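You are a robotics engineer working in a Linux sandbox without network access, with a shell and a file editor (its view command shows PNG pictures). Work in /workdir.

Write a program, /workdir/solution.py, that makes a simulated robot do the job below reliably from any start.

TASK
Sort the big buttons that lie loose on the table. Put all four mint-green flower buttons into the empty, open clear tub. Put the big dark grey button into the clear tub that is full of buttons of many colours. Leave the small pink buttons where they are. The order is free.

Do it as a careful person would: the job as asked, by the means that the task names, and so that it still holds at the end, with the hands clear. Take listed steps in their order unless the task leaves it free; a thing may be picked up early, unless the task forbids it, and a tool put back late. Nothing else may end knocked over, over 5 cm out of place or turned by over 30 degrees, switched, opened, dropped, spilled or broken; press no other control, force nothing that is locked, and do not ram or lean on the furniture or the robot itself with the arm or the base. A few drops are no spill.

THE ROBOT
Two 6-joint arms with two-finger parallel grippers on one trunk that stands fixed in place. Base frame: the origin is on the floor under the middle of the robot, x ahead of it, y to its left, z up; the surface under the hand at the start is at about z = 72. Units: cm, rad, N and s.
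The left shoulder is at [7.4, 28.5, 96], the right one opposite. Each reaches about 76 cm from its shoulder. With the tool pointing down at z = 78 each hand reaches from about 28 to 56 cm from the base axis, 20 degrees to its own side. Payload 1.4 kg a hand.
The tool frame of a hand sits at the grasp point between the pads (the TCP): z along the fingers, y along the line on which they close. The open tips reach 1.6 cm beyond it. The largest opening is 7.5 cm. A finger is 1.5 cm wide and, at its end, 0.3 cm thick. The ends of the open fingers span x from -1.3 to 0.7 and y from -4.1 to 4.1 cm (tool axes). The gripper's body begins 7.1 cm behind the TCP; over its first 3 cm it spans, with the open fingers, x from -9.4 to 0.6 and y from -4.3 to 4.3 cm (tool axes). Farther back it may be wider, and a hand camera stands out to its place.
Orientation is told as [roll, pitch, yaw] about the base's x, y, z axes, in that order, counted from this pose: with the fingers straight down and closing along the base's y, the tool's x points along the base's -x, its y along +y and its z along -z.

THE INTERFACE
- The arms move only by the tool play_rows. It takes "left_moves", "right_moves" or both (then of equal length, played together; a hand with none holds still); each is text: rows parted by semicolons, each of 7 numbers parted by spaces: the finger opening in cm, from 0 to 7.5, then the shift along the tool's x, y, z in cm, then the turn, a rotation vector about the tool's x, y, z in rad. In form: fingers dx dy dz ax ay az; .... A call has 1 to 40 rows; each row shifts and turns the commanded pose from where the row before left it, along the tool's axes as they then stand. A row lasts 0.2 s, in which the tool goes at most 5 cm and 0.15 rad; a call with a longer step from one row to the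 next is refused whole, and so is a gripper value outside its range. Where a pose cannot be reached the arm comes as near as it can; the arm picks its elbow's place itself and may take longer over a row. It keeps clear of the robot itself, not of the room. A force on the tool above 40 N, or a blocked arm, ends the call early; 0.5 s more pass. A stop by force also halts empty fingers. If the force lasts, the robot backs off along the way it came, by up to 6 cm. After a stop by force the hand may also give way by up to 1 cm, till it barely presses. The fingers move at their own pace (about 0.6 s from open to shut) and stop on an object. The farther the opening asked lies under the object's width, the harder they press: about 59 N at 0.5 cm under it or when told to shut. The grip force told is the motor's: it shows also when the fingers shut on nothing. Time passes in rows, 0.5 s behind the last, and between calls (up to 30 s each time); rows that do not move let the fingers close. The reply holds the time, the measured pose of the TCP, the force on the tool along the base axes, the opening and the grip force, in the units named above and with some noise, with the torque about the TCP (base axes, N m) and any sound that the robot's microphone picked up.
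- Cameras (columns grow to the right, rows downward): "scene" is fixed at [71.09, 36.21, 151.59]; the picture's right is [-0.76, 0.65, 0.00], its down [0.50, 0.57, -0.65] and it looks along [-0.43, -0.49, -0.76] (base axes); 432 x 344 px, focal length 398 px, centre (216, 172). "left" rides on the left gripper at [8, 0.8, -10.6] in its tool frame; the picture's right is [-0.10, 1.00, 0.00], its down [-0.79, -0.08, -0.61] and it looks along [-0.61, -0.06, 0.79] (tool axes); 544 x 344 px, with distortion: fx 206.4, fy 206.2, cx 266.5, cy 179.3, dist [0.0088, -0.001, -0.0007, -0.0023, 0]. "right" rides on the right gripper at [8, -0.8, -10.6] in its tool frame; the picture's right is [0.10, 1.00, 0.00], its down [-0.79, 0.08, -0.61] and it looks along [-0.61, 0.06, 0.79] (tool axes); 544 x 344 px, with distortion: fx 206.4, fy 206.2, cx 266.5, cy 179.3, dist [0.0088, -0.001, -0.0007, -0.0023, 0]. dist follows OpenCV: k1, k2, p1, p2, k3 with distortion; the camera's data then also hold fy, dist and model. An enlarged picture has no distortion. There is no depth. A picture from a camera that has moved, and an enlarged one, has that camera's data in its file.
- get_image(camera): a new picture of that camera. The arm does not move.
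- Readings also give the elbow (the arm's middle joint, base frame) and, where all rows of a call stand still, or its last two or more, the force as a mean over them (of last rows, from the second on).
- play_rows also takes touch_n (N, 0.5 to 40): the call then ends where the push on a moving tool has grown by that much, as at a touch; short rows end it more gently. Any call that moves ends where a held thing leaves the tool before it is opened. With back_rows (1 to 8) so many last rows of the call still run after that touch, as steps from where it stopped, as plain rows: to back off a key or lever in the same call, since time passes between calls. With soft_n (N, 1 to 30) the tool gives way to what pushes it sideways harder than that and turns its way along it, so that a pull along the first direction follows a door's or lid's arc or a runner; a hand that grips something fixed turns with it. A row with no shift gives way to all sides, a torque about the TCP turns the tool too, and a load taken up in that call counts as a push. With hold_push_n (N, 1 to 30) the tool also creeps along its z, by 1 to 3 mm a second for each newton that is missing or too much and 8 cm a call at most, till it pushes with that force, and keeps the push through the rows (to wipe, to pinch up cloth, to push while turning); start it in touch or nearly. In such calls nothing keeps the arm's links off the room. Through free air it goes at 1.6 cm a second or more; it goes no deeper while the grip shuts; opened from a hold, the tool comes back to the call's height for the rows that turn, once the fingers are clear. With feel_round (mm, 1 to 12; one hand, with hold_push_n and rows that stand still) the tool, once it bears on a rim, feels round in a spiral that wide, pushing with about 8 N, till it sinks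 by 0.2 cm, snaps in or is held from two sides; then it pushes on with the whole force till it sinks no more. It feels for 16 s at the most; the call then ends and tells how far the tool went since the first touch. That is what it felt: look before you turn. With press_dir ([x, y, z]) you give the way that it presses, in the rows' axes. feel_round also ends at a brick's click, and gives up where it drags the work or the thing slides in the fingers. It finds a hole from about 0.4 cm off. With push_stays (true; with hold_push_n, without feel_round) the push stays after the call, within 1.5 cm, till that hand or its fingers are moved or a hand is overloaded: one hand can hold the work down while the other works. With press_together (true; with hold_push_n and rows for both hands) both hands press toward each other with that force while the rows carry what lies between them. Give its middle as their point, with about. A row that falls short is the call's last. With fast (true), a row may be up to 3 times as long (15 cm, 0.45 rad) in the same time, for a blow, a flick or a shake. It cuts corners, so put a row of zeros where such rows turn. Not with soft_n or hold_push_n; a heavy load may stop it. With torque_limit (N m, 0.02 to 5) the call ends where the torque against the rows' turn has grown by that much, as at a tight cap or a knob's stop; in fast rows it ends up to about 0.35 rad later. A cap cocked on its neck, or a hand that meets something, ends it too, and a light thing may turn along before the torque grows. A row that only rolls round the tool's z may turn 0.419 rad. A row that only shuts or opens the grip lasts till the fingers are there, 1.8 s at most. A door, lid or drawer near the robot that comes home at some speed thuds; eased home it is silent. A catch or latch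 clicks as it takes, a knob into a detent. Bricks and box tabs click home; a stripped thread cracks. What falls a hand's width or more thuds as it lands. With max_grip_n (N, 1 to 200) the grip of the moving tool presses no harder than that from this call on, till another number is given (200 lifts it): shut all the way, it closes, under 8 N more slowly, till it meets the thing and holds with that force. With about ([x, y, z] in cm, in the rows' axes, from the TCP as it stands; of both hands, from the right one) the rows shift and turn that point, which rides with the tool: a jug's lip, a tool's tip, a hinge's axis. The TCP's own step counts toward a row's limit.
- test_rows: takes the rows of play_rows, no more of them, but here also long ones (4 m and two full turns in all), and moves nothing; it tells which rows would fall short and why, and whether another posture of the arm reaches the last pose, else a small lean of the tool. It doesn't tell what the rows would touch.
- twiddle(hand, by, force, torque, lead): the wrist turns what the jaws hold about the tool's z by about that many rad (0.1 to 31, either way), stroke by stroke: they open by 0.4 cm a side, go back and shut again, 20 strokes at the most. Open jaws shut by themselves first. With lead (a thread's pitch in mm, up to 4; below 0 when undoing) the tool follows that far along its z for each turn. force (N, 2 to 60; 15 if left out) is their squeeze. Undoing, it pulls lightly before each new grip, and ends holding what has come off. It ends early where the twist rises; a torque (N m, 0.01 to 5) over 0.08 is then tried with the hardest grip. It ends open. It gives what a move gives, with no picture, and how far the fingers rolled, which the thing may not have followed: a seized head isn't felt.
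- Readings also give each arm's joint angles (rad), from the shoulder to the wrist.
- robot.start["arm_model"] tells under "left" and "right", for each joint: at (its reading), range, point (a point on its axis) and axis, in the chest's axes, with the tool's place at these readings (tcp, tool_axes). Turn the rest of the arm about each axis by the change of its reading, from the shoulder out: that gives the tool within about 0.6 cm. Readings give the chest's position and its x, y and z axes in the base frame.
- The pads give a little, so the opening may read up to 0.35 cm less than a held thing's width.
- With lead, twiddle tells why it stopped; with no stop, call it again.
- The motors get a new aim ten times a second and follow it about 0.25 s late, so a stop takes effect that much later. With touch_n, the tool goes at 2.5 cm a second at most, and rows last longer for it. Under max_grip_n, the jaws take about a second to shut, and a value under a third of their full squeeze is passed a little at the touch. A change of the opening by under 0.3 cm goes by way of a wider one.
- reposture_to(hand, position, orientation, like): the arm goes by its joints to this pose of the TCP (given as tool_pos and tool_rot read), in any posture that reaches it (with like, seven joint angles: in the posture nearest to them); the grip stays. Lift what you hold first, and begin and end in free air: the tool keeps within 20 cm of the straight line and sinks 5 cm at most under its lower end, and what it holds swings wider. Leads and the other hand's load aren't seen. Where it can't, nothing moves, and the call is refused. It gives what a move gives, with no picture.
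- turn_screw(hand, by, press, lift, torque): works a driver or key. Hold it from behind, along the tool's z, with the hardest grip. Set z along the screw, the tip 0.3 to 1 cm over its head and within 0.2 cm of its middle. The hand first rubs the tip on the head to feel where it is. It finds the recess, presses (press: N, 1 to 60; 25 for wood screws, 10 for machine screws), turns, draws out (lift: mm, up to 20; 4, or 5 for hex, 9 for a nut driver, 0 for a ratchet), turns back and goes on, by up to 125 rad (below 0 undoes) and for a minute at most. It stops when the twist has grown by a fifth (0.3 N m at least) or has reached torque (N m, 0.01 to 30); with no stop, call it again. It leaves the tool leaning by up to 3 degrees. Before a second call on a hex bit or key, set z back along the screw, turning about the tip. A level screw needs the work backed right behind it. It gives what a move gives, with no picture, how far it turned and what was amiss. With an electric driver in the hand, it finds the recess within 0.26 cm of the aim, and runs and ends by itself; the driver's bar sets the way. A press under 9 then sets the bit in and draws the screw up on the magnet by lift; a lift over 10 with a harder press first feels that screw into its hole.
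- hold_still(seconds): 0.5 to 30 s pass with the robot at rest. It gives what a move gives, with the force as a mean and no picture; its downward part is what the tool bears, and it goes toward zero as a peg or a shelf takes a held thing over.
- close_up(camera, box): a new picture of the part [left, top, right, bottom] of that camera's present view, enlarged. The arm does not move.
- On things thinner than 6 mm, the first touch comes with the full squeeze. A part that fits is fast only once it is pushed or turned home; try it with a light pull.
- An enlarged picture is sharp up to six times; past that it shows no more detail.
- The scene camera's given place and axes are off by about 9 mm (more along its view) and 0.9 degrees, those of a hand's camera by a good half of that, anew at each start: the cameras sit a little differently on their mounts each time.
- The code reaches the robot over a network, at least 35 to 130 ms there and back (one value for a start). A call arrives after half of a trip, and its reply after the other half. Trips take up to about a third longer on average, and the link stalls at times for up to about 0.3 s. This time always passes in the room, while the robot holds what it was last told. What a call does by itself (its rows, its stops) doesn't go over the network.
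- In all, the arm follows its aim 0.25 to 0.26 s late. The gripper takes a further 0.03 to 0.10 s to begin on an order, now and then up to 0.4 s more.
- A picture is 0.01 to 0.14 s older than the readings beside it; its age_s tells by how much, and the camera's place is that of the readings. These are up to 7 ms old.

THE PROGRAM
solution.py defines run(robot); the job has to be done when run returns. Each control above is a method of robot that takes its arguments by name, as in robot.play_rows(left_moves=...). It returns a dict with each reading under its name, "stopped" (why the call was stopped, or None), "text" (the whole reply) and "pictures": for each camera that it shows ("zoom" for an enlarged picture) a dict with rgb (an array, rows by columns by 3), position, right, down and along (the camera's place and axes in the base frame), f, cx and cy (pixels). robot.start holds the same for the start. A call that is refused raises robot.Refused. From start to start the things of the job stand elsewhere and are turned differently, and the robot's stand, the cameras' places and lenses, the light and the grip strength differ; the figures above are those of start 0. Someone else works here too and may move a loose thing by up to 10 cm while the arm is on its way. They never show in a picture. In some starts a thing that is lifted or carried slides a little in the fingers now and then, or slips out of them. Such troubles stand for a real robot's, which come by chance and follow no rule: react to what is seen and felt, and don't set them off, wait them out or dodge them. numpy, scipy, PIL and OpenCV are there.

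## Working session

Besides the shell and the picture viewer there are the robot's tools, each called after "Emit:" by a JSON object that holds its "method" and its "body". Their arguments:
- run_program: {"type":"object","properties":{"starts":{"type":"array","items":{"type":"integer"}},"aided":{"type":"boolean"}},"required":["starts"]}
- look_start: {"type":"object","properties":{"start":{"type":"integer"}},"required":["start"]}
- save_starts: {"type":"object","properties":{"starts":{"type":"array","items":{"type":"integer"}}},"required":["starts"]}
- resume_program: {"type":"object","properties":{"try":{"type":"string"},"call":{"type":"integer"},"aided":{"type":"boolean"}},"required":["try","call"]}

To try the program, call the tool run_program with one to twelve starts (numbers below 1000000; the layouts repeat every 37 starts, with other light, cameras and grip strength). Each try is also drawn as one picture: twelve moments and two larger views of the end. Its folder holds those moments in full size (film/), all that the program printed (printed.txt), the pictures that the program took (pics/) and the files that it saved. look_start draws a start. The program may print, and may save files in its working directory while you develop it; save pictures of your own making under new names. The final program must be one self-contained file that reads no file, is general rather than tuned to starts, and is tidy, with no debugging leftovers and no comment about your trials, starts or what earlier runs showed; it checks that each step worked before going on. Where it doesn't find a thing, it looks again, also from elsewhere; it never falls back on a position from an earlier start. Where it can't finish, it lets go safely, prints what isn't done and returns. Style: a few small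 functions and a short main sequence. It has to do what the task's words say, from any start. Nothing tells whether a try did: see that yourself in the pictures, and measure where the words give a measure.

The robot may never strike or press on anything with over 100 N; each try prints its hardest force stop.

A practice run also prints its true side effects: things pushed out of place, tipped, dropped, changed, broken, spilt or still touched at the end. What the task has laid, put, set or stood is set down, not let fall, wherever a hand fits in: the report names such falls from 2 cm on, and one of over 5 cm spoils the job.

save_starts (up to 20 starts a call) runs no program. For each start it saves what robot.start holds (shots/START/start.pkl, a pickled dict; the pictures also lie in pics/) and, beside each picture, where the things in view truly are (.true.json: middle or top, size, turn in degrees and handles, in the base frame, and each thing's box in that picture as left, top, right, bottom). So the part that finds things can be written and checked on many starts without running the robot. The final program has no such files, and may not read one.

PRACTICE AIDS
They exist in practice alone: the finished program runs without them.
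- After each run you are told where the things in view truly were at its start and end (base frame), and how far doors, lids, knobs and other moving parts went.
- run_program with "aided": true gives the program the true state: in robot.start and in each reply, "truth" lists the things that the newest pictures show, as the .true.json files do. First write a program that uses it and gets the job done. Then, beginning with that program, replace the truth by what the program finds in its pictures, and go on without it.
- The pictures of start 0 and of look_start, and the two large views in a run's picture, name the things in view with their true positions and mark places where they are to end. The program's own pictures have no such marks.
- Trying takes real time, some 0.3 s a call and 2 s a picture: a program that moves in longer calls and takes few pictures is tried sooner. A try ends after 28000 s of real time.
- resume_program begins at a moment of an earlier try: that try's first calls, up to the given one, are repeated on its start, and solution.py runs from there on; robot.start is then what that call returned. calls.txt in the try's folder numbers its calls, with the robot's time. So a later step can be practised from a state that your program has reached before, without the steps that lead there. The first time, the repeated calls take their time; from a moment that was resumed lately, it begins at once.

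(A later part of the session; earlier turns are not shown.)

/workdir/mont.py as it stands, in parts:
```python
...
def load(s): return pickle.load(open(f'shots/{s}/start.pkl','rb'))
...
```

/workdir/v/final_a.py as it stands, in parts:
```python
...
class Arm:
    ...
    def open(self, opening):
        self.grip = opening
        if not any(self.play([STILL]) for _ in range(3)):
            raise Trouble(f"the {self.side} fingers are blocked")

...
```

Emit:
{"method": "run_program", "body": {"starts": [26,27,28,29,30,31,32,33,34,35,36]}}

```text
start 26: the program ran to its end; ended at 415 s after 311 calls; force stops 0; side effects: none; picture: runs/016_start26/film.png
truly, at the start (base frame, cm): 18 mm spare flower button middle [36.3, -2.7, 72.2], turned 69.0 degrees; sorting tub middle [25.6, -25.4, 74.0], turned 119.0 degrees; 18 mm spare flower button middle [22.4, -3.3, 72.2], turned -35.0 degrees; 18 mm spare flower button middle [19.3, -9.9, 72.2], turned 40.0 degrees; 18 mm spare flower button middle [26.8, -37.7, 72.2], turned -147.0 degrees; 18 mm spare button middle [40.9, 26.9, 72.2], turned -33.0 degrees; mixed button tub top [33.2, 10.2, 72.2], turned 40.0 degrees; mixed button tub middle [33.2, 10.2, 74.3], turned 40.0 degrees; 12.5 mm button middle [33.4, 8.7, 73.1], turned 161.0 degrees; 15 mm button middle [31.9, 8.8, 73.0], turned 16.0 degrees; 15 mm flower button middle [31.4, 10.2, 73.0], turned -78.0 degrees; 15 mm flower button middle [30.0, 9.3, 73.0], turned 139.0 degrees; 15 mm flower button middle [34.5, 8.1, 73.0], turned 51.0 degrees; 15 mm button middle [31.7, 7.3, 72.8], turned -124.0 degrees; 12.5 mm flower button middle [30.9, 8.5, 72.8], turned -159.0 degrees; 15 mm flower button middle [33.6, 4.9, 73.1], turned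 77.0 degrees
truly, at the end (base frame, cm): 18 mm spare flower button middle [25.0, -24.6, 72.4], turned -22.0 degrees; sorting tub middle [25.6, -25.4, 74.0], turned 119.0 degrees; 18 mm spare flower button middle [25.1, -26.6, 72.4], turned 28.0 degrees; 18 mm spare flower button middle [26.9, -24.5, 72.4], turned -79.0 degrees; 18 mm spare flower button middle [24.5, -25.9, 72.7], turned -93.0 degrees; 18 mm spare button middle [32.2, 11.5, 73.2], turned -85.0 degrees; mixed button tub top [33.2, 10.2, 72.2], turned 40.0 degrees; shirt button tub lid middle [53.0, -39.0, 75.9], turned -82.0 degrees; thread spool middle [42.0, -71.0, 74.1], turned -90.0 degrees; 15 mm button middle [31.4, 16.0, 72.7], turned -150.0 degrees; shirt button tub middle [53.0, -39.0, 74.0], turned -82.0 degrees; 12.5 mm button middle [30.4, 15.2, 72.4], turned -126.0 degrees; 15 mm button middle [32.6, 15.5, 72.7], turned -49.0 degrees; 15 mm flower button middle [30.7, 14.5, 72.8], turned -19.0 degrees; 12.5 mm domed button middle [28.6, 13.9, 72.6], turned -171.0 degrees; 15 mm domed button middle [29.4, 14.1, 72.6], turned -144.0 degrees
truly, parts that move: scale tare button slides from 0 (shut) to 2 (open) mm: -0 at the start, -0 to -0 on the way, -0 at the end
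All big buttons are in their tubs.

start 27: the program ran to its end; ended at 619 s after 506 calls; force stops 0; side effects: none; picture: runs/016_start27/film.png
truly, at the start (base frame, cm): 18 mm spare flower button middle [49.4, -9.4, 72.2], turned -104.0 degrees; sorting tub middle [47.6, -22.7, 74.0], turned 180.0 degrees; 18 mm spare flower button middle [18.9, -10.1, 72.2], turned -54.0 degrees; 18 mm spare flower button middle [21.1, -21.7, 72.2], turned -173.0 degrees; 18 mm spare flower button middle [24.0, -45.1, 72.2], turned 42.0 degrees; 18 mm spare button middle [39.3, 24.2, 72.2], turned -72.0 degrees; mixed button tub top [34.0, 5.2, 72.2], turned -122.0 degrees; mixed button tub middle [34.0, 5.2, 74.3], turned -122.0 degrees; 12.5 mm flower button middle [29.3, 4.4, 72.8], turned 22.0 degrees; 12.5 mm domed button middle [32.4, 2.9, 73.2], turned 170.0 degrees; 10 mm button middle [31.1, 3.6, 72.9], turned -169.0 degrees; 12.5 mm button middle [30.1, 5.3, 72.8], turned -83.0 degrees; 15 mm domed button middle [29.1, 5.6, 72.7], turned 55.0 degrees; 15 mm button middle [29.6, 6.7, 72.8], turned 19.0 degrees; 15 mm flower button middle [31.3, 5.9, 72.8], turned 73.0 degrees; 15 mm domed button middle [27.9, 6.1, 72.5], turned -55.0 degrees
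truly, at the end (base frame, cm): 18 mm spare flower button middle [46.5, -22.8, 72.4], turned -126.0 degrees; sorting tub middle [47.6, -22.7, 74.0], turned 180.0 degrees; 18 mm spare flower button middle [48.3, -24.6, 72.4], turned -124.0 degrees; 18 mm spare flower button middle [47.5, -26.3, 72.4], turned -67.0 degrees; 18 mm spare flower button middle [47.0, -21.3, 72.5], turned 75.0 degrees; 18 mm spare button middle [33.4, 5.5, 73.5], turned -65.0 degrees; mixed button tub top [34.0, 5.2, 72.2], turned -122.0 degrees; shirt button tub lid middle [53.0, -49.0, 75.9], turned -82.0 degrees; sorting tub lid middle [48.5, -37.5, 72.3], turned -6.0 degrees; empty zip bag middle [54.7, 45.8, 72.1], its own corners [[50.1, 43.9, 72.1], [54.4, 40.9, 72.1], [58.8, 47.3, 72.1], [54.6, 50.3, 72.4]], 100% lying open; shirt button tub middle [53.0, -49.0, 74.0], turned -82.0 degrees; empty zip bag middle [58.2, 50.1, 72.5], its own corners [[58.5, 45.2, 72.1], [62.7, 48.2, 72.2], [58.2, 54.5, 72.7], [54.0, 51.5, 72.6]], 100% lying open; 12.5 mm flower button middle [30.6, 10.6, 72.7], turned -41.0 degrees; 15 mm flower button middle [32.0, 10.1, 73.1], turned -85.0 degrees; 15 mm flower button middle [31.9, 10.0, 72.8], turned -40.0 degrees; empty zip bag middle [58.8, 53.3, 72.1], its own corners [[56.0, 49.3, 72.2], [61.1, 48.9, 72.0], [61.6, 56.7, 72.0], [56.5, 57.1, 72.2]], 100% lying open
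truly, parts that move: scale tare button slides from 0 (shut) to 2 (open) mm: -0 at the start, -0 to -0 on the way, -0 at the end
A step failed: no mint button is under the fingers.
A step failed: no mint button is under the fingers.
All big buttons are in their tubs.

start 28: the program ran to its end; ended at 444 s after 312 calls; force stops 0; side effects: none; picture: runs/016_start28/film.png
truly, at the start (base frame, cm): 18 mm spare flower button middle [40.0, -1.4, 72.2], turned -170.0 degrees; sorting tub middle [28.5, -13.5, 74.0], turned 141.0 degrees; 18 mm spare flower button middle [48.8, -7.0, 72.2], turned 147.0 degrees; 18 mm spare flower button middle [38.2, -15.0, 72.2], turned 141.0 degrees; 18 mm spare flower button middle [39.2, -35.3, 72.2], turned 166.0 degrees; 18 mm spare button middle [39.1, 32.0, 72.2], turned 101.0 degrees; mixed button tub top [40.3, 10.6, 72.2], turned 101.0 degrees; 15 mm button middle [34.3, 11.8, 72.7], turned -89.0 degrees; 15 mm flower button middle [35.3, 10.5, 72.8], turned 42.0 degrees; 12.5 mm domed button middle [34.8, 8.3, 72.6], turned -110.0 degrees; 12.5 mm button middle [36.0, 9.2, 72.9], turned 103.0 degrees; 15 mm domed button middle [35.1, 9.2, 72.6], turned -82.0 degrees; 10 mm button middle [35.2, 6.6, 72.6], turned 4.0 degrees; 12.5 mm domed button middle [35.9, 11.5, 73.0], turned -83.0 degrees; 12.5 mm button middle [34.6, 10.5, 72.4], turned -64.0 degrees; 12.5 mm flower button middle [35.8, 6.8, 72.7], turned 101.0 degrees
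truly, at the end (base frame, cm): 18 mm spare flower button middle [29.8, -13.6, 72.4], turned -55.0 degrees; sorting tub middle [28.5, -13.5, 74.0], turned 141.0 degrees; 18 mm spare flower button middle [27.6, -12.9, 72.4], turned 83.0 degrees; 18 mm spare flower button middle [27.0, -15.2, 72.4], turned 164.0 degrees; 18 mm spare flower button middle [28.6, -11.5, 72.4], turned 137.0 degrees; 18 mm spare button middle [40.0, 10.3, 73.3], turned 117.0 degrees; mixed button tub top [40.3, 10.6, 72.2], turned 101.0 degrees; thread spool middle [47.0, -71.0, 74.1], turned -90.0 degrees; 15 mm button middle [35.4, 12.7, 72.7], turned 12.0 degrees; 12.5 mm button middle [51.6, 25.7, 72.2], turned -50.0 degrees; 15 mm flower button middle [37.8, 13.2, 73.0], turned 132.0 degrees; 15 mm button middle [34.3, 11.8, 72.7], turned -89.0 degrees; 15 mm button middle [37.9, 13.2, 72.7], turned 30.0 degrees; 12.5 mm button middle [35.4, 12.4, 72.4], turned -12.0 degrees; 12.5 mm button middle [37.4, 13.2, 72.4], turned 154.0 degrees; shirt button tub lid middle [58.0, -39.0, 75.9], turned -82.0 degrees
truly, parts that move: scale tare button slides from 0 (shut) to 2 (open) mm: -0 at the start, -0 to -0 on the way, -0 at the end
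All big buttons are in their tubs.

start 29: the program ran to its end; ended at 723 s after 523 calls; force stops 0; side effects: none; picture: runs/016_start29/film.png
truly, at the start (base frame, cm): 18 mm spare flower button middle [43.8, -5.2, 72.2], turned -100.0 degrees; sorting tub middle [34.3, -15.6, 74.0], turned 79.0 degrees; 18 mm spare flower button middle [41.3, -4.8, 72.2], turned -42.0 degrees; 18 mm spare flower button middle [34.2, -1.3, 72.2], turned 99.0 degrees; 18 mm spare flower button middle [44.3, -30.2, 72.2], turned -152.0 degrees; 18 mm spare button middle [44.2, 24.4, 72.2], turned 170.0 degrees; mixed button tub top [34.8, 11.0, 72.2], turned 104.0 degrees; mixed button tub middle [34.8, 11.0, 74.3], turned 104.0 degrees; 15 mm flower button middle [34.1, 9.3, 73.0], turned -13.0 degrees; 15 mm flower button middle [34.2, 7.7, 73.0], turned -157.0 degrees; 12.5 mm button middle [33.0, 8.4, 72.9], turned 173.0 degrees; 12.5 mm flower button middle [32.7, 9.7, 72.9], turned 88.0 degrees; 12.5 mm button middle [31.7, 7.3, 72.9], turned 175.0 degrees; 15 mm button middle [35.5, 9.2, 73.0], turned 81.0 degrees; 12.5 mm button middle [30.6, 9.3, 72.9], turned 107.0 degrees; 12.5 mm button middle [36.2, 10.5, 73.1], turned -135.0 degrees
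truly, at the end (base frame, cm): 18 mm spare flower button middle [33.8, -17.1, 72.4], turned -18.0 degrees; sorting tub middle [34.3, -15.6, 74.0], turned 79.0 degrees; 18 mm spare flower button middle [32.7, -16.5, 72.6], turned 6.0 degrees; 18 mm spare flower button middle [35.5, -16.9, 72.4], turned 137.0 degrees; 18 mm spare flower button middle [31.2, -14.8, 72.4], turned -141.0 degrees; 18 mm spare button middle [35.8, 12.2, 73.2], turned 32.0 degrees; mixed button tub top [34.8, 11.0, 72.2], turned 104.0 degrees; 15 mm flower button middle [32.1, 13.4, 73.0], turned 136.0 degrees; 12.5 mm domed button middle [34.2, 13.7, 73.2], turned 37.0 degrees; 15 mm button middle [32.2, 13.4, 72.7], turned 33.0 degrees; 12.5 mm button middle [34.7, 14.1, 72.7], turned -120.0 degrees; 10 mm button middle [35.6, 14.2, 72.9], turned 58.0 degrees; 12.5 mm flower button middle [37.5, 15.0, 72.8], turned -111.0 degrees; 15 mm button middle [29.7, 12.7, 72.7], turned 15.0 degrees; 15 mm domed button middle [33.7, 13.3, 73.0], turned -119.0 degrees; 12.5 mm button middle [36.9, 14.6, 72.4], turned 13.0 degrees
truly, parts that move: scale tare button slides from 0 (shut) to 2 (open) mm: -0 at the start, -0 to -0 on the way, -0 at the end
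A step failed: no grey button is under the fingers.
A step failed: no grey button is under the fingers.
A step failed: no grey button is under the fingers.
All big buttons are in their tubs.

start 30: the program ran to its end; ended at 538 s after 377 calls; force stops 0; side effects: none; picture: runs/016_start30/film.png
truly, at the start (base frame, cm): 18 mm spare flower button middle [37.2, -7.9, 72.2], turned 154.0 degrees; sorting tub middle [56.5, -8.1, 74.0], turned 173.0 degrees; 18 mm spare flower button middle [32.0, -7.2, 72.2], turned -138.0 degrees; 18 mm spare flower button middle [33.4, -12.7, 72.2], turned -127.0 degrees; 18 mm spare flower button middle [37.7, -35.0, 72.2], turned -145.0 degrees; 18 mm spare button middle [38.1, 16.0, 72.2], turned -144.0 degrees; mixed button tub top [40.1, 7.9, 72.2], turned 75.0 degrees; 12.5 mm button middle [35.6, 8.5, 72.9], turned 77.0 degrees; 15 mm flower button middle [35.5, 10.0, 72.8], turned 16.0 degrees; 12.5 mm domed button middle [34.2, 8.3, 72.6], turned -136.0 degrees; 12.5 mm domed button middle [36.6, 10.7, 73.0], turned -109.0 degrees; 12.5 mm button middle [35.6, 6.2, 72.9], turned 145.0 degrees; 10 mm button middle [33.8, 6.5, 72.6], turned -22.0 degrees; 12.5 mm flower button middle [34.4, 6.5, 72.7], turned 75.0 degrees; 15 mm domed button middle [34.8, 8.9, 72.6], turned -109.0 degrees; 15 mm button middle [35.3, 11.6, 72.7], turned -115.0 degrees
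truly, at the end (base frame, cm): 18 mm spare flower button middle [55.8, -7.5, 72.4], turned 118.0 degrees; sorting tub middle [56.5, -8.0, 74.0], turned 173.0 degrees; 18 mm spare flower button middle [55.6, -9.4, 72.4], turned 169.0 degrees; 18 mm spare flower button middle [58.0, -8.3, 72.4], turned -162.0 degrees; 18 mm spare flower button middle [56.1, -8.6, 72.7], turned -145.0 degrees; 18 mm spare button middle [39.9, 7.6, 73.4], turned 137.0 degrees; mixed button tub top [40.1, 7.9, 72.2], turned 75.0 degrees
truly, parts that move: scale tare button slides from 0 (shut) to 2 (open) mm: -0 at the start, -0 to -0 on the way, -0 at the end
A step failed: no grey button is under the fingers.
A step failed: no mint button is under the fingers.
All big buttons are in their tubs.

start 31: the program ran to its end; ended at 433 s after 314 calls; force stops 0; side effects: none; picture: runs/016_start31/film.png
truly, at the start (base frame, cm): 18 mm spare flower button middle [47.2, -6.8, 72.2], turned -20.0 degrees; sorting tub middle [37.2, -23.1, 74.0], turned -36.0 degrees; 18 mm spare flower button middle [31.5, -2.0, 72.2], turned -101.0 degrees; 18 mm spare flower button middle [27.3, -1.4, 72.2], turned 49.0 degrees; 18 mm spare flower button middle [32.6, -33.4, 72.2], turned 113.0 degrees; 18 mm spare button middle [46.7, 19.2, 72.2], turned 100.0 degrees; mixed button tub top [40.2, 8.3, 72.2], turned 58.0 degrees; 12.5 mm button middle [35.4, 8.0, 72.9], turned 128.0 degrees; 12.5 mm flower button middle [34.3, 8.6, 72.7], turned 57.0 degrees; 10 mm button middle [33.8, 8.9, 72.6], turned -39.0 degrees; 12.5 mm button middle [36.1, 10.2, 72.9], turned 60.0 degrees; 12.5 mm domed button middle [34.7, 10.4, 72.6], turned -153.0 degrees; mixed button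 tub middle [40.2, 8.3, 74.3], turned 58.0 degrees; 12.5 mm button middle [37.1, 7.9, 72.9], turned 127.0 degrees; 15 mm domed button middle [35.8, 9.3, 72.7], turned 161.0 degrees; 15 mm flower button middle [37.4, 6.5, 73.0], turned 157.0 degrees
truly, at the end (base frame, cm): 18 mm spare flower button middle [36.6, -22.0, 72.6], turned -88.0 degrees; sorting tub middle [37.2, -23.1, 74.0], turned -36.0 degrees; 18 mm spare flower button middle [36.8, -23.5, 72.4], turned -96.0 degrees; 18 mm spare flower button middle [36.0, -24.6, 72.6], turned 43.0 degrees; 18 mm spare flower button middle [37.5, -21.1, 72.6], turned 96.0 degrees; 18 mm spare button middle [40.3, 8.2, 73.5], turned 78.0 degrees; mixed button tub top [40.2, 8.3, 72.2], turned 58.0 degrees; shirt button tub lid middle [58.0, -44.0, 75.9], turned -82.0 degrees; sorting tub lid middle [53.5, -32.5, 72.3], turned -6.0 degrees; shirt button tub middle [58.0, -44.0, 74.0], turned -82.0 degrees; 15 mm button middle [36.7, 13.3, 72.7], turned -133.0 degrees; 15 mm button middle [38.0, 13.2, 72.7], turned -31.0 degrees; 12.5 mm button middle [36.0, 12.2, 72.4], turned -108.0 degrees; 15 mm flower button middle [36.5, 11.7, 72.8], turned -2.0 degrees; 12.5 mm domed button middle [37.7, 12.0, 73.0], turned -126.0 degrees; scale tare button middle [53.7, -67.0, 73.9], slid to -0.0 (shut 0.0, open 0.2)
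truly, parts that move: scale tare button slides from 0 (shut) to 2 (open) mm: -0 at the start, -0 to -0 on the way, -0 at the end
All big buttons are in their tubs.

start 32: the program ran to its end; ended at 402 s after 282 calls; force stops 0; side effects: none; picture: runs/016_start32/film.png
truly, at the start (base frame, cm): 18 mm spare flower button middle [54.1, -12.9, 72.2], turned 78.0 degrees; sorting tub middle [32.9, -22.1, 74.0], turned 108.0 degrees; 18 mm spare flower button middle [41.1, -5.8, 72.2], turned -121.0 degrees; 18 mm spare flower button middle [41.0, -17.7, 72.2], turned 167.0 degrees; 18 mm spare flower button middle [46.8, -32.4, 72.2], turned -121.0 degrees; 18 mm spare button middle [37.0, 21.3, 72.2], turned -111.0 degrees; mixed button tub top [45.7, 5.1, 72.2], turned -173.0 degrees; 12.5 mm flower button middle [42.1, 8.2, 72.8], turned -29.0 degrees; 12.5 mm domed button middle [42.9, 4.9, 73.2], turned 119.0 degrees; 15 mm domed button middle [42.9, 9.1, 72.7], turned 4.0 degrees; 12.5 mm button middle [43.3, 8.2, 72.8], turned -133.0 degrees; 15 mm domed button middle [42.5, 10.4, 72.5], turned -106.0 degrees; 15 mm flower button middle [42.9, 2.7, 73.0], turned -142.0 degrees; 15 mm domed button middle [43.3, 4.3, 73.0], turned -36.0 degrees; 12.5 mm button middle [43.7, 7.0, 72.6], turned -177.0 degrees; 15 mm button middle [44.1, 9.4, 72.8], turned -32.0 degrees
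truly, at the end (base frame, cm): 18 mm spare flower button middle [32.1, -22.3, 72.4], turned 85.0 degrees; sorting tub middle [32.9, -22.1, 74.0], turned 108.0 degrees; 18 mm spare flower button middle [30.0, -23.1, 72.4], turned -33.0 degrees; 18 mm spare flower button middle [33.7, -20.8, 72.4], turned 79.0 degrees; 18 mm spare flower button middle [34.6, -21.9, 72.6], turned -4.0 degrees; 18 mm spare button middle [45.3, 5.0, 73.6], turned 178.0 degrees; mixed button tub top [45.7, 5.1, 72.2], turned -173.0 degrees
All big buttons are in their tubs.

start 33: the program ran to its end; ended at 428 s after 317 calls; force stops 0; side effects: none; picture: runs/016_start33/film.png
truly, at the start (base frame, cm): 18 mm spare flower button middle [47.8, -1.0, 72.2], turned 62.0 degrees; sorting tub middle [31.1, -17.7, 74.0], turned 45.0 degrees; 18 mm spare flower button middle [44.0, -4.9, 72.2], turned -134.0 degrees; 18 mm spare flower button middle [30.8, -0.5, 72.2], turned 61.0 degrees; 18 mm spare flower button middle [45.6, -36.8, 72.2], turned 40.0 degrees; 18 mm spare button middle [29.5, 21.7, 72.2], turned 171.0 degrees; mixed button tub top [35.8, 12.2, 72.2], turned 113.0 degrees; mixed button tub middle [35.8, 12.2, 74.3], turned 113.0 degrees; 12.5 mm button middle [31.9, 9.9, 72.9], turned 115.0 degrees; 15 mm flower button middle [35.3, 10.4, 73.0], turned -5.0 degrees; 12.5 mm button middle [33.3, 8.1, 72.9], turned -177.0 degrees; 12.5 mm button middle [34.4, 9.4, 72.9], turned -178.0 degrees; 12.5 mm domed button middle [31.3, 12.2, 73.0], turned -71.0 degrees; 12.5 mm flower button middle [33.9, 10.6, 72.9], turned 97.0 degrees; 15 mm flower button middle [35.7, 8.9, 73.0], turned -148.0 degrees; 15 mm flower button middle [30.9,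 11.0, 72.8], turned 54.0 degrees
truly, at the end (base frame, cm): 18 mm spare flower button middle [29.5, -15.9, 72.4], turned -22.0 degrees; sorting tub middle [31.1, -17.7, 74.0], turned 45.0 degrees; 18 mm spare flower button middle [30.7, -18.2, 72.4], turned -119.0 degrees; 18 mm spare flower button middle [32.0, -19.2, 72.4], turned 92.0 degrees; 18 mm spare flower button middle [29.1, -17.4, 72.6], turned 106.0 degrees; 18 mm spare button middle [33.7, 12.8, 73.3], turned 93.0 degrees; mixed button tub top [35.8, 12.2, 72.2], turned 113.0 degrees; shirt button tub lid middle [58.0, -44.0, 75.9], turned -82.0 degrees; 12.5 mm flower button middle [37.8, 16.5, 72.8], turned -103.0 degrees; 15 mm flower button middle [32.8, 14.2, 73.0], turned 144.0 degrees; 12.5 mm domed button middle [34.8, 14.8, 73.2], turned 45.0 degrees; 10 mm button middle [36.1, 15.5, 72.9], turned 66.0 degrees; 12.5 mm button middle [35.2, 15.2, 72.7], turned -112.0 degrees; 15 mm button middle [32.9, 14.2, 72.7], turned 42.0 degrees; 12.5 mm button middle [37.3, 16.1, 72.4], turned 22.0 degrees; 15 mm domed button middle [34.4, 14.3, 73.0], turned -110.0 degrees
truly, parts that move: scale tare button slides from 0 (shut) to 2 (open) mm: -0 at the start, -0 to -0 on the way, -0 at the end
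All big buttons are in their tubs.

start 34: the program ran to its end; ended at 550 s after 402 calls; force stops 0; side effects: none; picture: runs/016_start34/film.png
truly, at the start (base frame, cm): 18 mm spare flower button middle [54.6, -7.6, 72.2], turned 34.0 degrees; sorting tub middle [37.5, -20.5, 74.0], turned 97.0 degrees; 18 mm spare flower button middle [28.2, 3.7, 72.2], turned -64.0 degrees; 18 mm spare flower button middle [23.0, -1.6, 72.2], turned -166.0 degrees; 18 mm spare flower button middle [43.9, -34.1, 72.2], turned 176.0 degrees; 18 mm spare button middle [45.2, 33.5, 72.2], turned -168.0 degrees; mixed button tub top [40.1, 4.9, 72.2], turned -17.0 degrees; 15 mm flower button middle [37.6, 7.1, 73.0], turned 82.0 degrees; 12.5 mm button middle [38.6, 9.4, 72.9], turned 53.0 degrees; 12.5 mm flower button middle [37.4, 5.9, 72.8], turned 144.0 degrees; mixed button tub middle [40.1, 4.9, 74.3], turned -17.0 degrees; 15 mm flower button middle [38.1, 8.6, 72.7], turned 14.0 degrees; 12.5 mm button middle [38.9, 7.8, 72.9], turned 52.0 degrees; 15 mm button middle [36.8, 4.6, 72.8], turned 179.0 degrees; 15 mm button middle [38.2, 5.2, 73.0], turned -41.0 degrees; 15 mm flower button middle [39.1, 6.4, 73.0], turned -135.0 degrees
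truly, at the end (base frame, cm): 18 mm spare flower button middle [38.4, -21.7, 72.4], turned -122.0 degrees; sorting tub middle [37.5, -20.5, 74.0], turned 97.0 degrees; 18 mm spare flower button middle [36.6, -20.6, 72.4], turned -121.0 degrees; 18 mm spare flower button middle [38.9, -19.7, 72.4], turned 46.0 degrees; 18 mm spare flower button middle [35.2, -20.7, 72.6], turned -170.0 degrees; 18 mm spare button middle [38.4, 5.1, 73.4], turned 166.0 degrees; mixed button tub top [40.1, 4.9, 72.2], turned -17.0 degrees; shirt button tub lid middle [58.0, -44.0, 75.9], turned -82.0 degrees; 11 mm shirt button middle [56.2, -42.6, 72.4], turned -86.0 degrees; 11 mm shirt button middle [56.4, -45.4, 72.4], turned -41.0 degrees; sorting tub lid middle [53.5, -32.5, 72.3], turned -6.0 degrees; 11 mm shirt button middle [56.4, -43.9, 72.4], turned -8.0 degrees; shirt button tub middle [58.0, -44.0, 74.0], turned -82.0 degrees; scale tare button middle [53.7, -67.0, 73.9], slid to -0.0 (shut 0.0, open 0.2)
truly, parts that move: scale tare button slides from 0 (shut) to 2 (open) mm: -0 at the start, -0 to -0 on the way, -0 at the end
A step failed: a mint button did not get down into its tub.
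All big buttons are in their tubs.

start 35: the program ran to its end; ended at 419 s after 286 calls; force stops 0; side effects: none; picture: runs/016_start35/film.png
truly, at the start (base frame, cm): 18 mm spare flower button middle [52.5, -12.4, 72.2], turned -11.0 degrees; sorting tub middle [38.7, -12.6, 74.0], turned 96.0 degrees; 18 mm spare flower button middle [26.3, 1.7, 72.2], turned -172.0 degrees; 18 mm spare flower button middle [24.6, -1.1, 72.2], turned -166.0 degrees; 18 mm spare flower button middle [29.9, -25.8, 72.2], turned 55.0 degrees; 18 mm spare button middle [45.3, 29.9, 72.2], turned -36.0 degrees; mixed button tub top [38.5, 10.4, 72.2], turned 109.0 degrees; 12.5 mm domed button middle [34.1, 10.7, 73.0], turned -75.0 degrees; 15 mm flower button middle [35.6, 12.6, 73.0], turned 140.0 degrees; 15 mm button middle [32.4, 10.8, 72.7], turned -81.0 degrees; 15 mm button middle [33.3, 11.7, 72.7], turned 20.0 degrees; mixed button tub middle [38.5, 10.4, 74.3], turned 109.0 degrees; 12.5 mm domed button middle [34.6, 11.1, 72.8], turned -105.0 degrees; 15 mm flower button middle [33.5, 9.6, 72.8], turned 50.0 degrees; 12.5 mm domed button middle [37.7, 13.1, 73.2], turned 41.0 degrees; 12.5 mm button middle [34.5, 8.4, 72.9], turned 111.0 degrees
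truly, at the end (base frame, cm): 18 mm spare flower button middle [37.9, -12.5, 72.4], turned -23.0 degrees; sorting tub middle [38.7, -12.6, 74.0], turned 96.0 degrees; 18 mm spare flower button middle [40.3, -13.3, 72.4], turned -174.0 degrees; 18 mm spare flower button middle [39.8, -11.9, 72.6], turned 47.0 degrees; 18 mm spare flower button middle [36.4, -12.5, 72.6], turned 54.0 degrees; 18 mm spare button middle [38.2, 10.1, 73.3], turned -13.0 degrees; mixed button tub top [38.5, 10.4, 72.2], turned 109.0 degrees; shirt button tub lid middle [58.0, -44.0, 75.9], turned -82.0 degrees; sorting tub lid middle [53.5, -32.5, 72.3], turned -6.0 degrees; shirt button tub middle [58.0, -44.0, 74.0], turned -82.0 degrees; 15 mm flower button middle [35.6, 12.6, 73.0], turned 140.0 degrees; 15 mm button middle [33.3, 11.7, 72.7], turned 20.0 degrees; 15 mm button middle [35.7, 12.6, 72.7], turned 38.0 degrees; empty zip bag middle [56.2, 57.4, 72.2], its own corners [[51.6, 59.0, 72.0], [52.7, 53.9, 72.1], [60.3, 55.6, 72.3], [59.2, 60.7, 72.3]], 100% lying open; 12.5 mm domed button middle [37.7, 13.1, 73.2], turned 41.0 degrees; 12.5 mm button middle [35.3, 12.5, 72.4], turned 162.0 degrees
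truly, parts that move: scale tare button slides from 0 (shut) to 2 (open) mm: -0 at the start, -0 to -0 on the way, -0 at the end
All big buttons are in their tubs.

start 36: the program ran to its end; ended at 1020 s after 716 calls; force stops 0; side effects: none; picture: runs/016_start36/film.png
truly, at the start (base frame, cm): 18 mm spare flower button middle [37.5, 0.7, 72.2], turned -48.0 degrees; sorting tub middle [54.6, -17.6, 74.0], turned -121.0 degrees; 18 mm spare flower button middle [36.2, -17.5, 72.2], turned -72.0 degrees; 18 mm spare flower button middle [33.3, -7.3, 72.2], turned 73.0 degrees; 18 mm spare flower button middle [32.5, -30.0, 72.2], turned 73.0 degrees; 18 mm spare button middle [41.1, 18.1, 72.2], turned 59.0 degrees; mixed button tub top [39.1, 11.5, 72.2], turned 90.0 degrees; 12.5 mm flower button middle [33.9, 8.6, 72.7], turned 90.0 degrees; 12.5 mm button middle [35.2, 8.7, 72.9], turned 161.0 degrees; 12.5 mm domed button middle [33.3, 10.3, 72.6], turned -120.0 degrees; 12.5 mm button middle [34.7, 10.9, 72.9], turned 92.0 degrees; 15 mm flower button middle [36.2, 8.5, 72.7], turned 121.0 degrees; 15 mm domed button middle [34.8, 9.9, 72.7], turned -167.0 degrees; 15 mm domed button middle [33.7, 11.0, 72.6], turned -93.0 degrees; 12.5 mm button middle [36.7, 9.5, 72.9], turned 159.0 degrees; 15 mm flower button middle [37.7, 8.5, 73.0], turned -171.0 degrees
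truly, at the end (base frame, cm): 18 mm spare flower button middle [55.2, -19.0, 72.5], turned 2.0 degrees; sorting tub middle [54.6, -17.6, 74.0], turned -121.0 degrees; 18 mm spare flower button middle [52.7, -17.6, 72.6], turned -37.0 degrees; 18 mm spare flower button middle [53.9, -18.1, 72.4], turned 84.0 degrees; 18 mm spare flower button middle [51.9, -16.3, 72.6], turned 39.0 degrees; 18 mm spare button middle [41.1, 18.1, 72.2], turned 59.0 degrees; mixed button tub top [39.1, 11.5, 72.2], turned 90.0 degrees; 15 mm button middle [34.6, 14.4, 72.7], turned 1.0 degrees; 15 mm button middle [33.5, 13.8, 72.7], turned -100.0 degrees; 15 mm flower button middle [37.1, 14.5, 73.0], turned 121.0 degrees; 15 mm button middle [37.2, 14.5, 72.7], turned 19.0 degrees; 12.5 mm button middle [36.8, 14.5, 72.4], turned 143.0 degrees; 12.5 mm domed button middle [35.0, 13.2, 73.0], turned -94.0 degrees; 12.5 mm domed button middle [35.6, 13.5, 72.8], turned -124.0 degrees; 15 mm flower button middle [35.9, 13.6, 72.5], turned -154.0 degrees; 12.5 mm button middle [33.5, 12.5, 72.4], turned -75.0 degrees
truly, parts that move: scale tare button slides from 0 (shut) to 2 (open) mm: -0 at the start, -0 to -0 on the way, -0 at the end
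A step failed: a grey button is not where it was.
A step failed: a grey button is not where it was.
A step failed: a grey button is not where it was.
A step failed: a grey button is not where it was.
A step failed: a grey button is not where it was.
A step failed: a grey button is not where it was.
A step failed: a grey button is not where it was.
A step failed: a grey button is not where it was.
A step failed: a grey button is not where it was.
Not done. Buttons not set down in their tubs: {'grey': 1}.
```

```bash
cd /workdir; ls runs/016_start36 runs/016_start36/pics | head -70 | tr '\n' ' '; echo; grep -nE "get_image|close_up" runs/016_start36/calls.txt | sed -n 1,45p | cut -c1-100; cat runs/016_start36/pics/$(ls runs/016_start36/pics | grep left.json | sed -n 3p)
```

```text
runs/016_start36: calls.txt film film.png pics printed.txt solution.py  runs/016_start36/pics: 000_left.json 000_left.png 000_right.json 000_right.png 000_scene.json 000_scene.png 006_scene.json 006_scene.png 007_zoom.json 007_zoom.png 008_zoom.json 008_zoom.png 009_zoom.json 009_zoom.png 010_zoom.json 010_zoom.png 011_zoom.json 011_zoom.png 012_zoom.json 012_zoom.png 013_zoom.json 013_zoom.png 014_zoom.json 014_zoom.png 016_left.json 016_left.png 019_left.json 019_left.png 021_left.json 021_left.png 024_left.json 024_left.png 026_left.json 026_left.png 028_left.json 028_left.png 031_left.json 031_left.png 033_left.json 033_left.png 038_right.json 038_right.png 041_right.json 041_right.png 043_right.json 043_right.png 046_right.json 046_right.png 048_right.json 048_right.png 050_right.json 050_right.png 053_right.json 053_right.png 055_right.json 055_right.png 064_left.json 064_left.png 072_right.json 072_right.png 080_left.json 
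5:5 11.8 s get_image
6:6 11.9 s close_up
7:7 12.1 s close_up
8:8 12.2 s close_up
9:9 12.4 s close_up
10:10 12.6 s close_up
11:11 12.7 s close_up
12:12 12.9 s close_up
13:13 13.0 s close_up
15:15 15.2 s get_image
17:17 16.9 s get_image
19:19 20.0 s get_image
21:21 22.1 s get_image
23:23 24.7 s get_image
25:25 26.9 s get_image
27:27 30.1 s get_image
29:29 33.1 s get_image
33:33 40.6 s get_image
35:35 42.3 s get_image
37:37 45.3 s get_image
39:39 47.4 s get_image
41:41 50.0 s get_image
43:43 52.1 s get_image
45:45 55.3 s get_image
47:47 58.2 s get_image
53:53 82.9 s get_image
59:59 98.2 s get_image
65:65 116.8 s get_image
71:71 130.0 s get_image
81:81 141.8 s close_up
87:87 147.0 s close_up
99:99 159.4 s close_up
106:106 170.2 s get_image
118:118 186.7 s get_image
123:123 193.6 s get_image
133:133 206.1 s close_up
139:139 211.4 s close_up
152:152 224.7 s close_up
159:159 236.4 s get_image
171:171 253.3 s get_image
176:176 259.8 s get_image
187:187 272.5 s close_up
194:194 278.8 s close_up
201:201 289.1 s get_image
213:213 306.5 s get_image
{"position": [30.17, 32.94, 102.64], "right": [0.1019, 0.9941, 0.0361], "down": [0.5677, -0.088, 0.8185], "along": [0.8169, -0.0629, -0.5733], "f": 206.4, "cx": 266.5, "cy": 179.3, "fy": 206.2, "dist": [0.0088, -0.001, -0.0007, -0.0023, 0], "model": "radial", "age_s": 0.03}
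```

View /workdir/runs/016_start36/film.png

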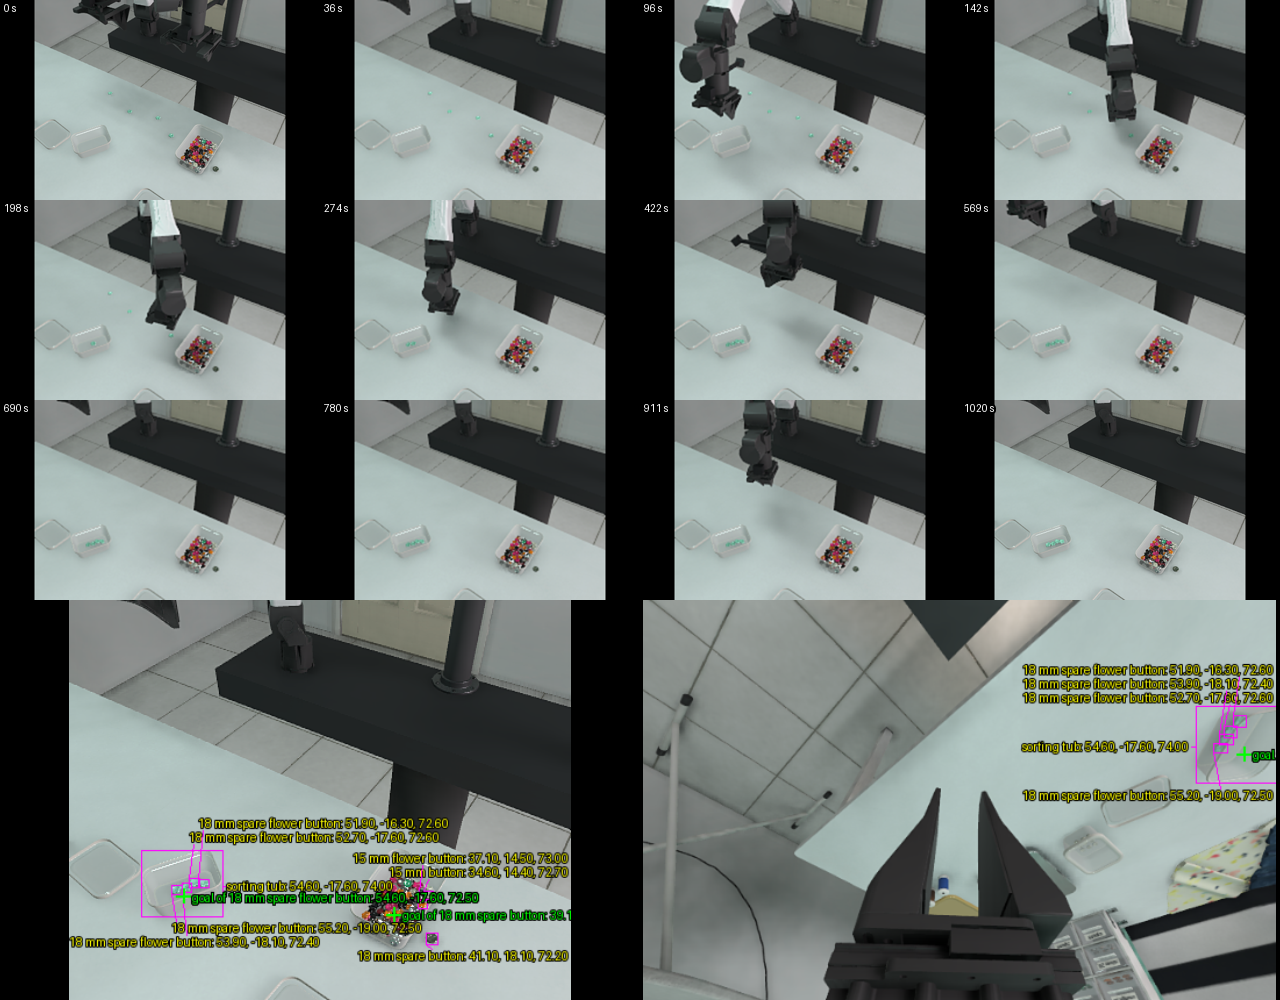

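```bash
cd /workdir && cat > zm.py <<'E'
import sys,glob,json,cv2,numpy as np,os
# montage of hand close-ups in final-build runs
ims=[]
for r in sys.argv[1:]:
    for f in sorted(glob.glob(f'runs/{r}/pics/*_zoom.png'),key=lambda f:int(os.path.basename(f).split('_')[0])):
        d=json.load(open(f[:-3]+'json'))
        if d['position'][2]<100:
            im=cv2.resize(cv2.imread(f),(218,138),interpolation=cv2.INTER_AREA)
            cv2.putText(im,r[9:]+':'+os.path.basename(f)[:3],(2,12),0,0.4,(0,0,255),1); ims.append(im)
n=8
ims+=[0*ims[0]]*(-len(ims)%n)
cv2.imwrite('v/a.png',np.vstack([np.hstack(ims[i:i+n]) for i in range(0,len(ims),n)]))
E
python3 zm.py 016_start27 016_start29 016_start30; python3 -c "
import cv2
im=cv2.imread('runs/016_start36/pics/080_left.png'); cv2.imwrite('v/b.png',cv2.resize(im,None,fx=2,fy=2,interpolation=cv2.INTER_CUBIC))"
```

```text
(no output)
```

View /workdir/v/b.png

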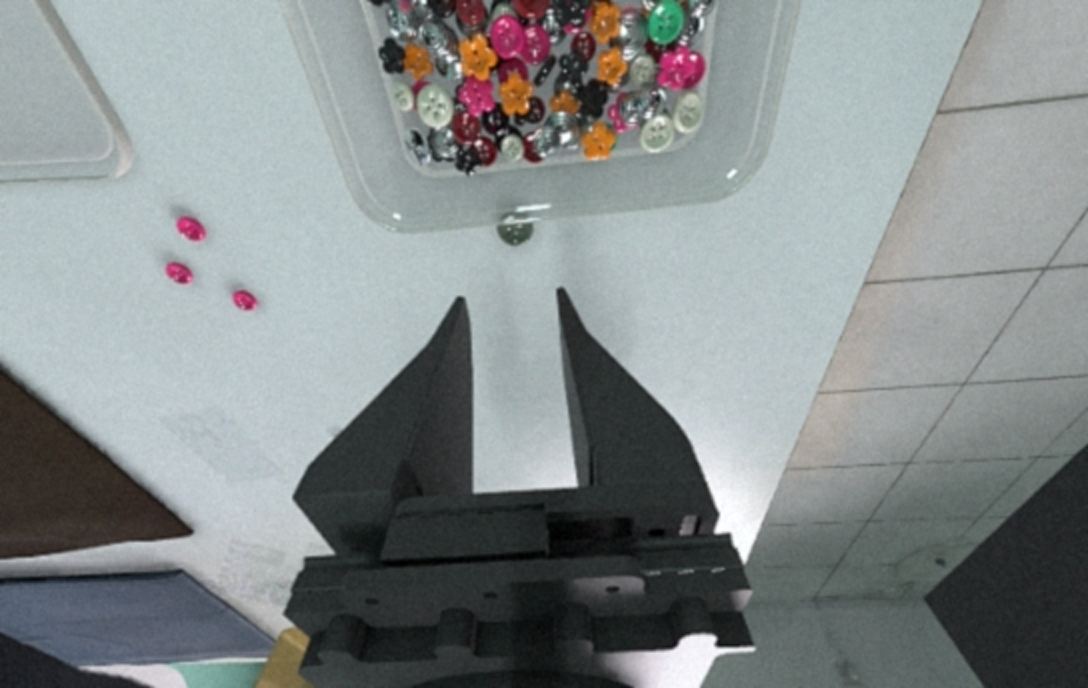

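View /workdir/v/a.png

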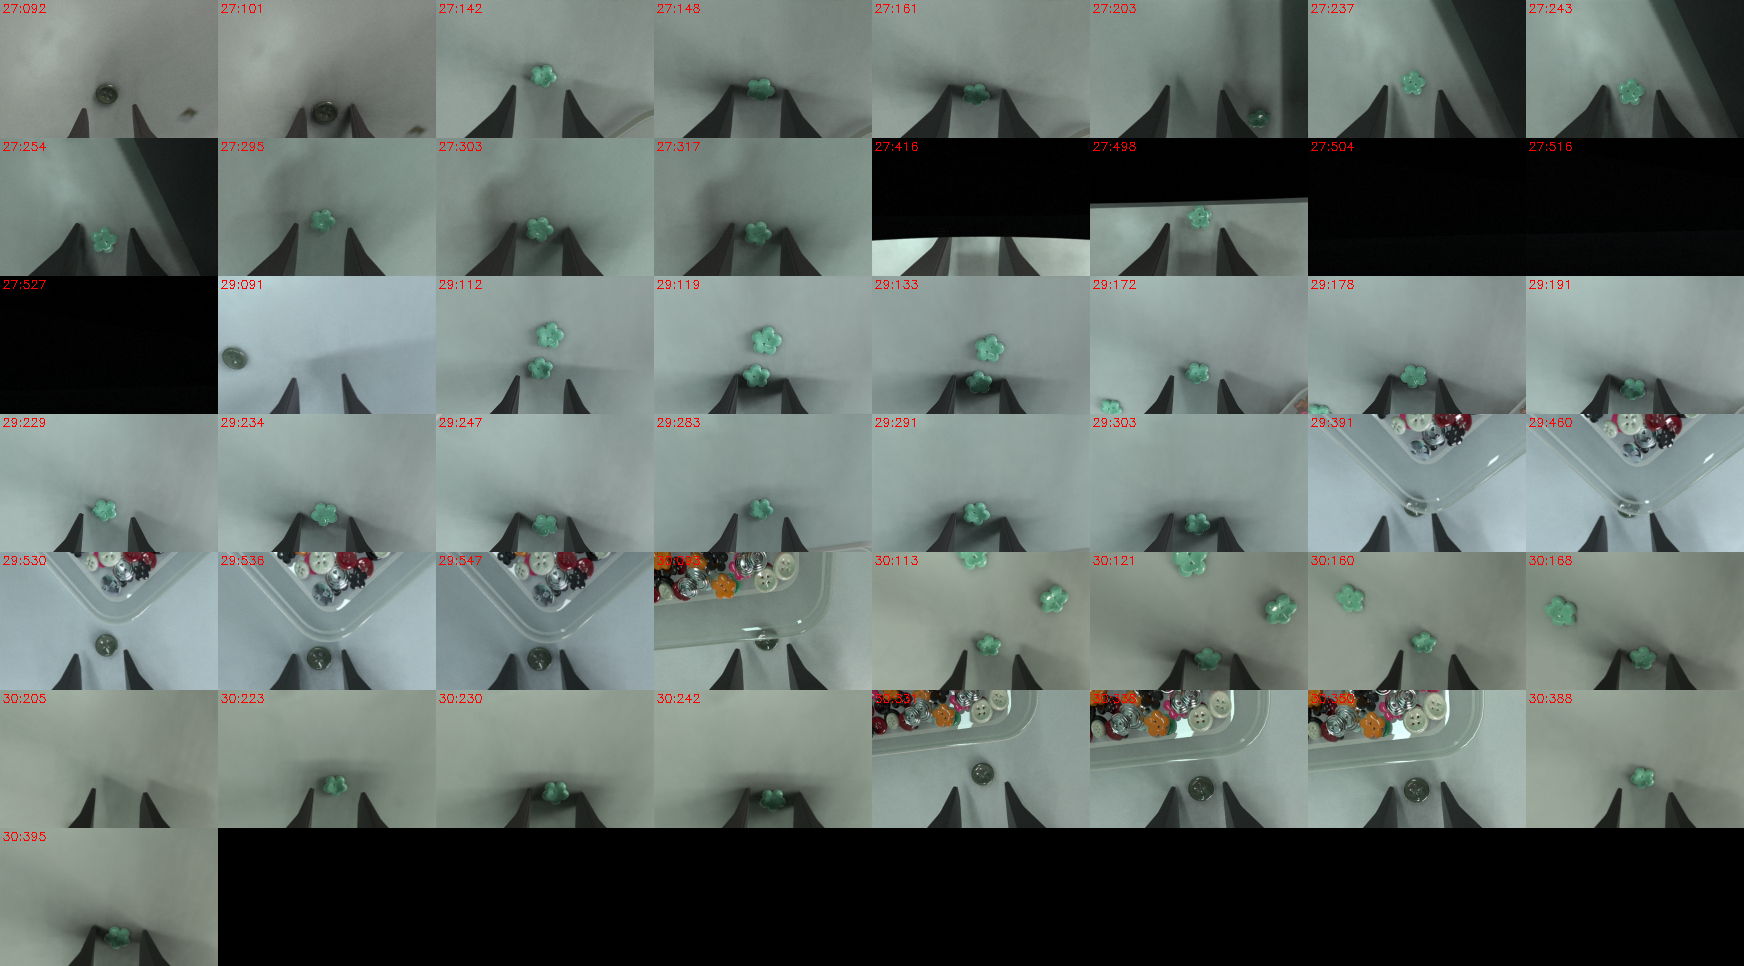

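```bash
cd /workdir && for n in 203 237 254 416 498 504 516 527; do echo -n "$n "; cut -c1-160 runs/016_start27/pics/${n}_zoom.json; echo; done; ls runs/016_start27/pics/*png | xargs -n1 basename | tail -48 | tr '\n' ' '; echo; ls runs/016_start34/pics/*png | xargs -n1 basename | sed -n 28,70p | tr '\n' ' '; cat mont.py
```

```text
203 {"position": [19.55, -29.79, 86.55], "right": [-0.9715, 0.2368, 0.0], "down": [0.1915, 0.7855, 0.5884], "along": [0.1393, 0.5716, -0.8085], "f": 525.7, "cx": 26

237 {"position": [19.31, -11.76, 88.8], "right": [-0.8747, 0.4841, 0.0236], "down": [0.4801, 0.8587, 0.1792], "along": [0.0666, 0.1681, -0.9835], "f": 525.7, "cx": 

254 {"position": [18.8, -12.51, 87.58], "right": [-0.8747, 0.484, 0.0258], "down": [0.4814, 0.8615, 0.1613], "along": [0.0558, 0.1536, -0.9866], "f": 525.7, "cx": 2

416 {"position": [16.07, -17.84, 88.6], "right": [-0.0018, 1.0, 0.0051], "down": [0.9833, 0.0009, 0.1823], "along": [0.1823, 0.0054, -0.9833], "f": 525.7, "cx": 269

498 {"position": [16.34, -18.18, 88.88], "right": [0.0219, 0.9997, 0.01], "down": [0.982, -0.0234, 0.1875], "along": [0.1877, 0.0057, -0.9822], "f": 525.7, "cx": 26

504 {"position": [15.45, -17.75, 87.3], "right": [0.0202, 0.9998, 0.0064], "down": [0.9832, -0.0211, 0.181], "along": [0.1811, 0.0027, -0.9835], "f": 525.7, "cx": 2

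516 {"position": [15.53, -17.71, 87.28], "right": [0.0105, 0.9999, 0.0063], "down": [0.9814, -0.0115, 0.1917], "along": [0.1918, 0.0042, -0.9814], "f": 525.7, "cx":

527 {"position": [15.04, -17.83, 87.33], "right": [0.0139, 0.9999, -0.0001], "down": [0.9836, -0.0136, 0.1802], "along": [0.1802, -0.0026, -0.9836], "f": 525.7, "cx

359_left.png 361_left.png 363_left.png 365_left.png 367_left.png 369_left.png 374_right.png 376_right.png 378_right.png 380_right.png 382_right.png 384_right.png 386_right.png 388_right.png 405_right.png 416_zoom.png 424_scene.png 425_zoom.png 426_zoom.png 427_zoom.png 428_zoom.png 429_zoom.png 430_zoom.png 431_zoom.png 432_zoom.png 434_left.png 436_left.png 438_left.png 440_left.png 442_left.png 444_left.png 446_left.png 448_left.png 453_right.png 455_right.png 457_right.png 459_right.png 461_right.png 463_right.png 465_right.png 467_right.png 489_right.png 498_zoom.png 504_zoom.png 516_zoom.png 527_zoom.png 535_right.png 548_right.png 
071_right.png 079_left.png 091_zoom.png 099_zoom.png 107_left.png 121_left.png 130_right.png 140_zoom.png 147_zoom.png 161_zoom.png 169_right.png 186_right.png 197_zoom.png 205_zoom.png 218_zoom.png 225_right.png 240_right.png 244_right.png 255_zoom.png 262_zoom.png 269_right.png 283_right.png 288_right.png 298_zoom.png 305_zoom.png 312_right.png 325_right.png 333_scene.png 334_zoom.png 335_zoom.png 336_zoom.png 337_zoom.png 338_zoom.png 339_zoom.png 341_left.png 343_left.png 345_left.png 347_left.png 349_left.png 351_left.png 353_left.png 355_left.png 360_right.png import pickle,cv2,numpy as np,sys
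def load(s): return pickle.load(open(f'shots/{s}/start.pkl','rb'))
def mont(ims,n,path):
    h=max(i.shape[0] for i in ims); w=max(i.shape[1] for i in ims)
    ims=[cv2.copyMakeBorder(i,0,h-i.shape[0],0,w-i.shape[1],0) for i in ims]
    while len(ims)%n: ims.append(np.zeros_like(ims[0]))
    cv2.imwrite(path,np.vstack([np.hstack(ims[i:i+n]) for i in range(0,len(ims),n)])[:,:,::-1])
if __name__=='__main__':
  for k in range(5):
    ims=[]
    for s in range(4*k,4*k+4):
        im=cv2.resize(load(s)['pictures']['scene']['rgb'],None,fx=2,fy=2,interpolation=cv2.INTER_CUBIC)
        cv2.putText(im,str(s),(5,25),0,1,(255,0,0),2); ims.append(im)
    mont(ims,2,f'v/scene{k}.png')
```

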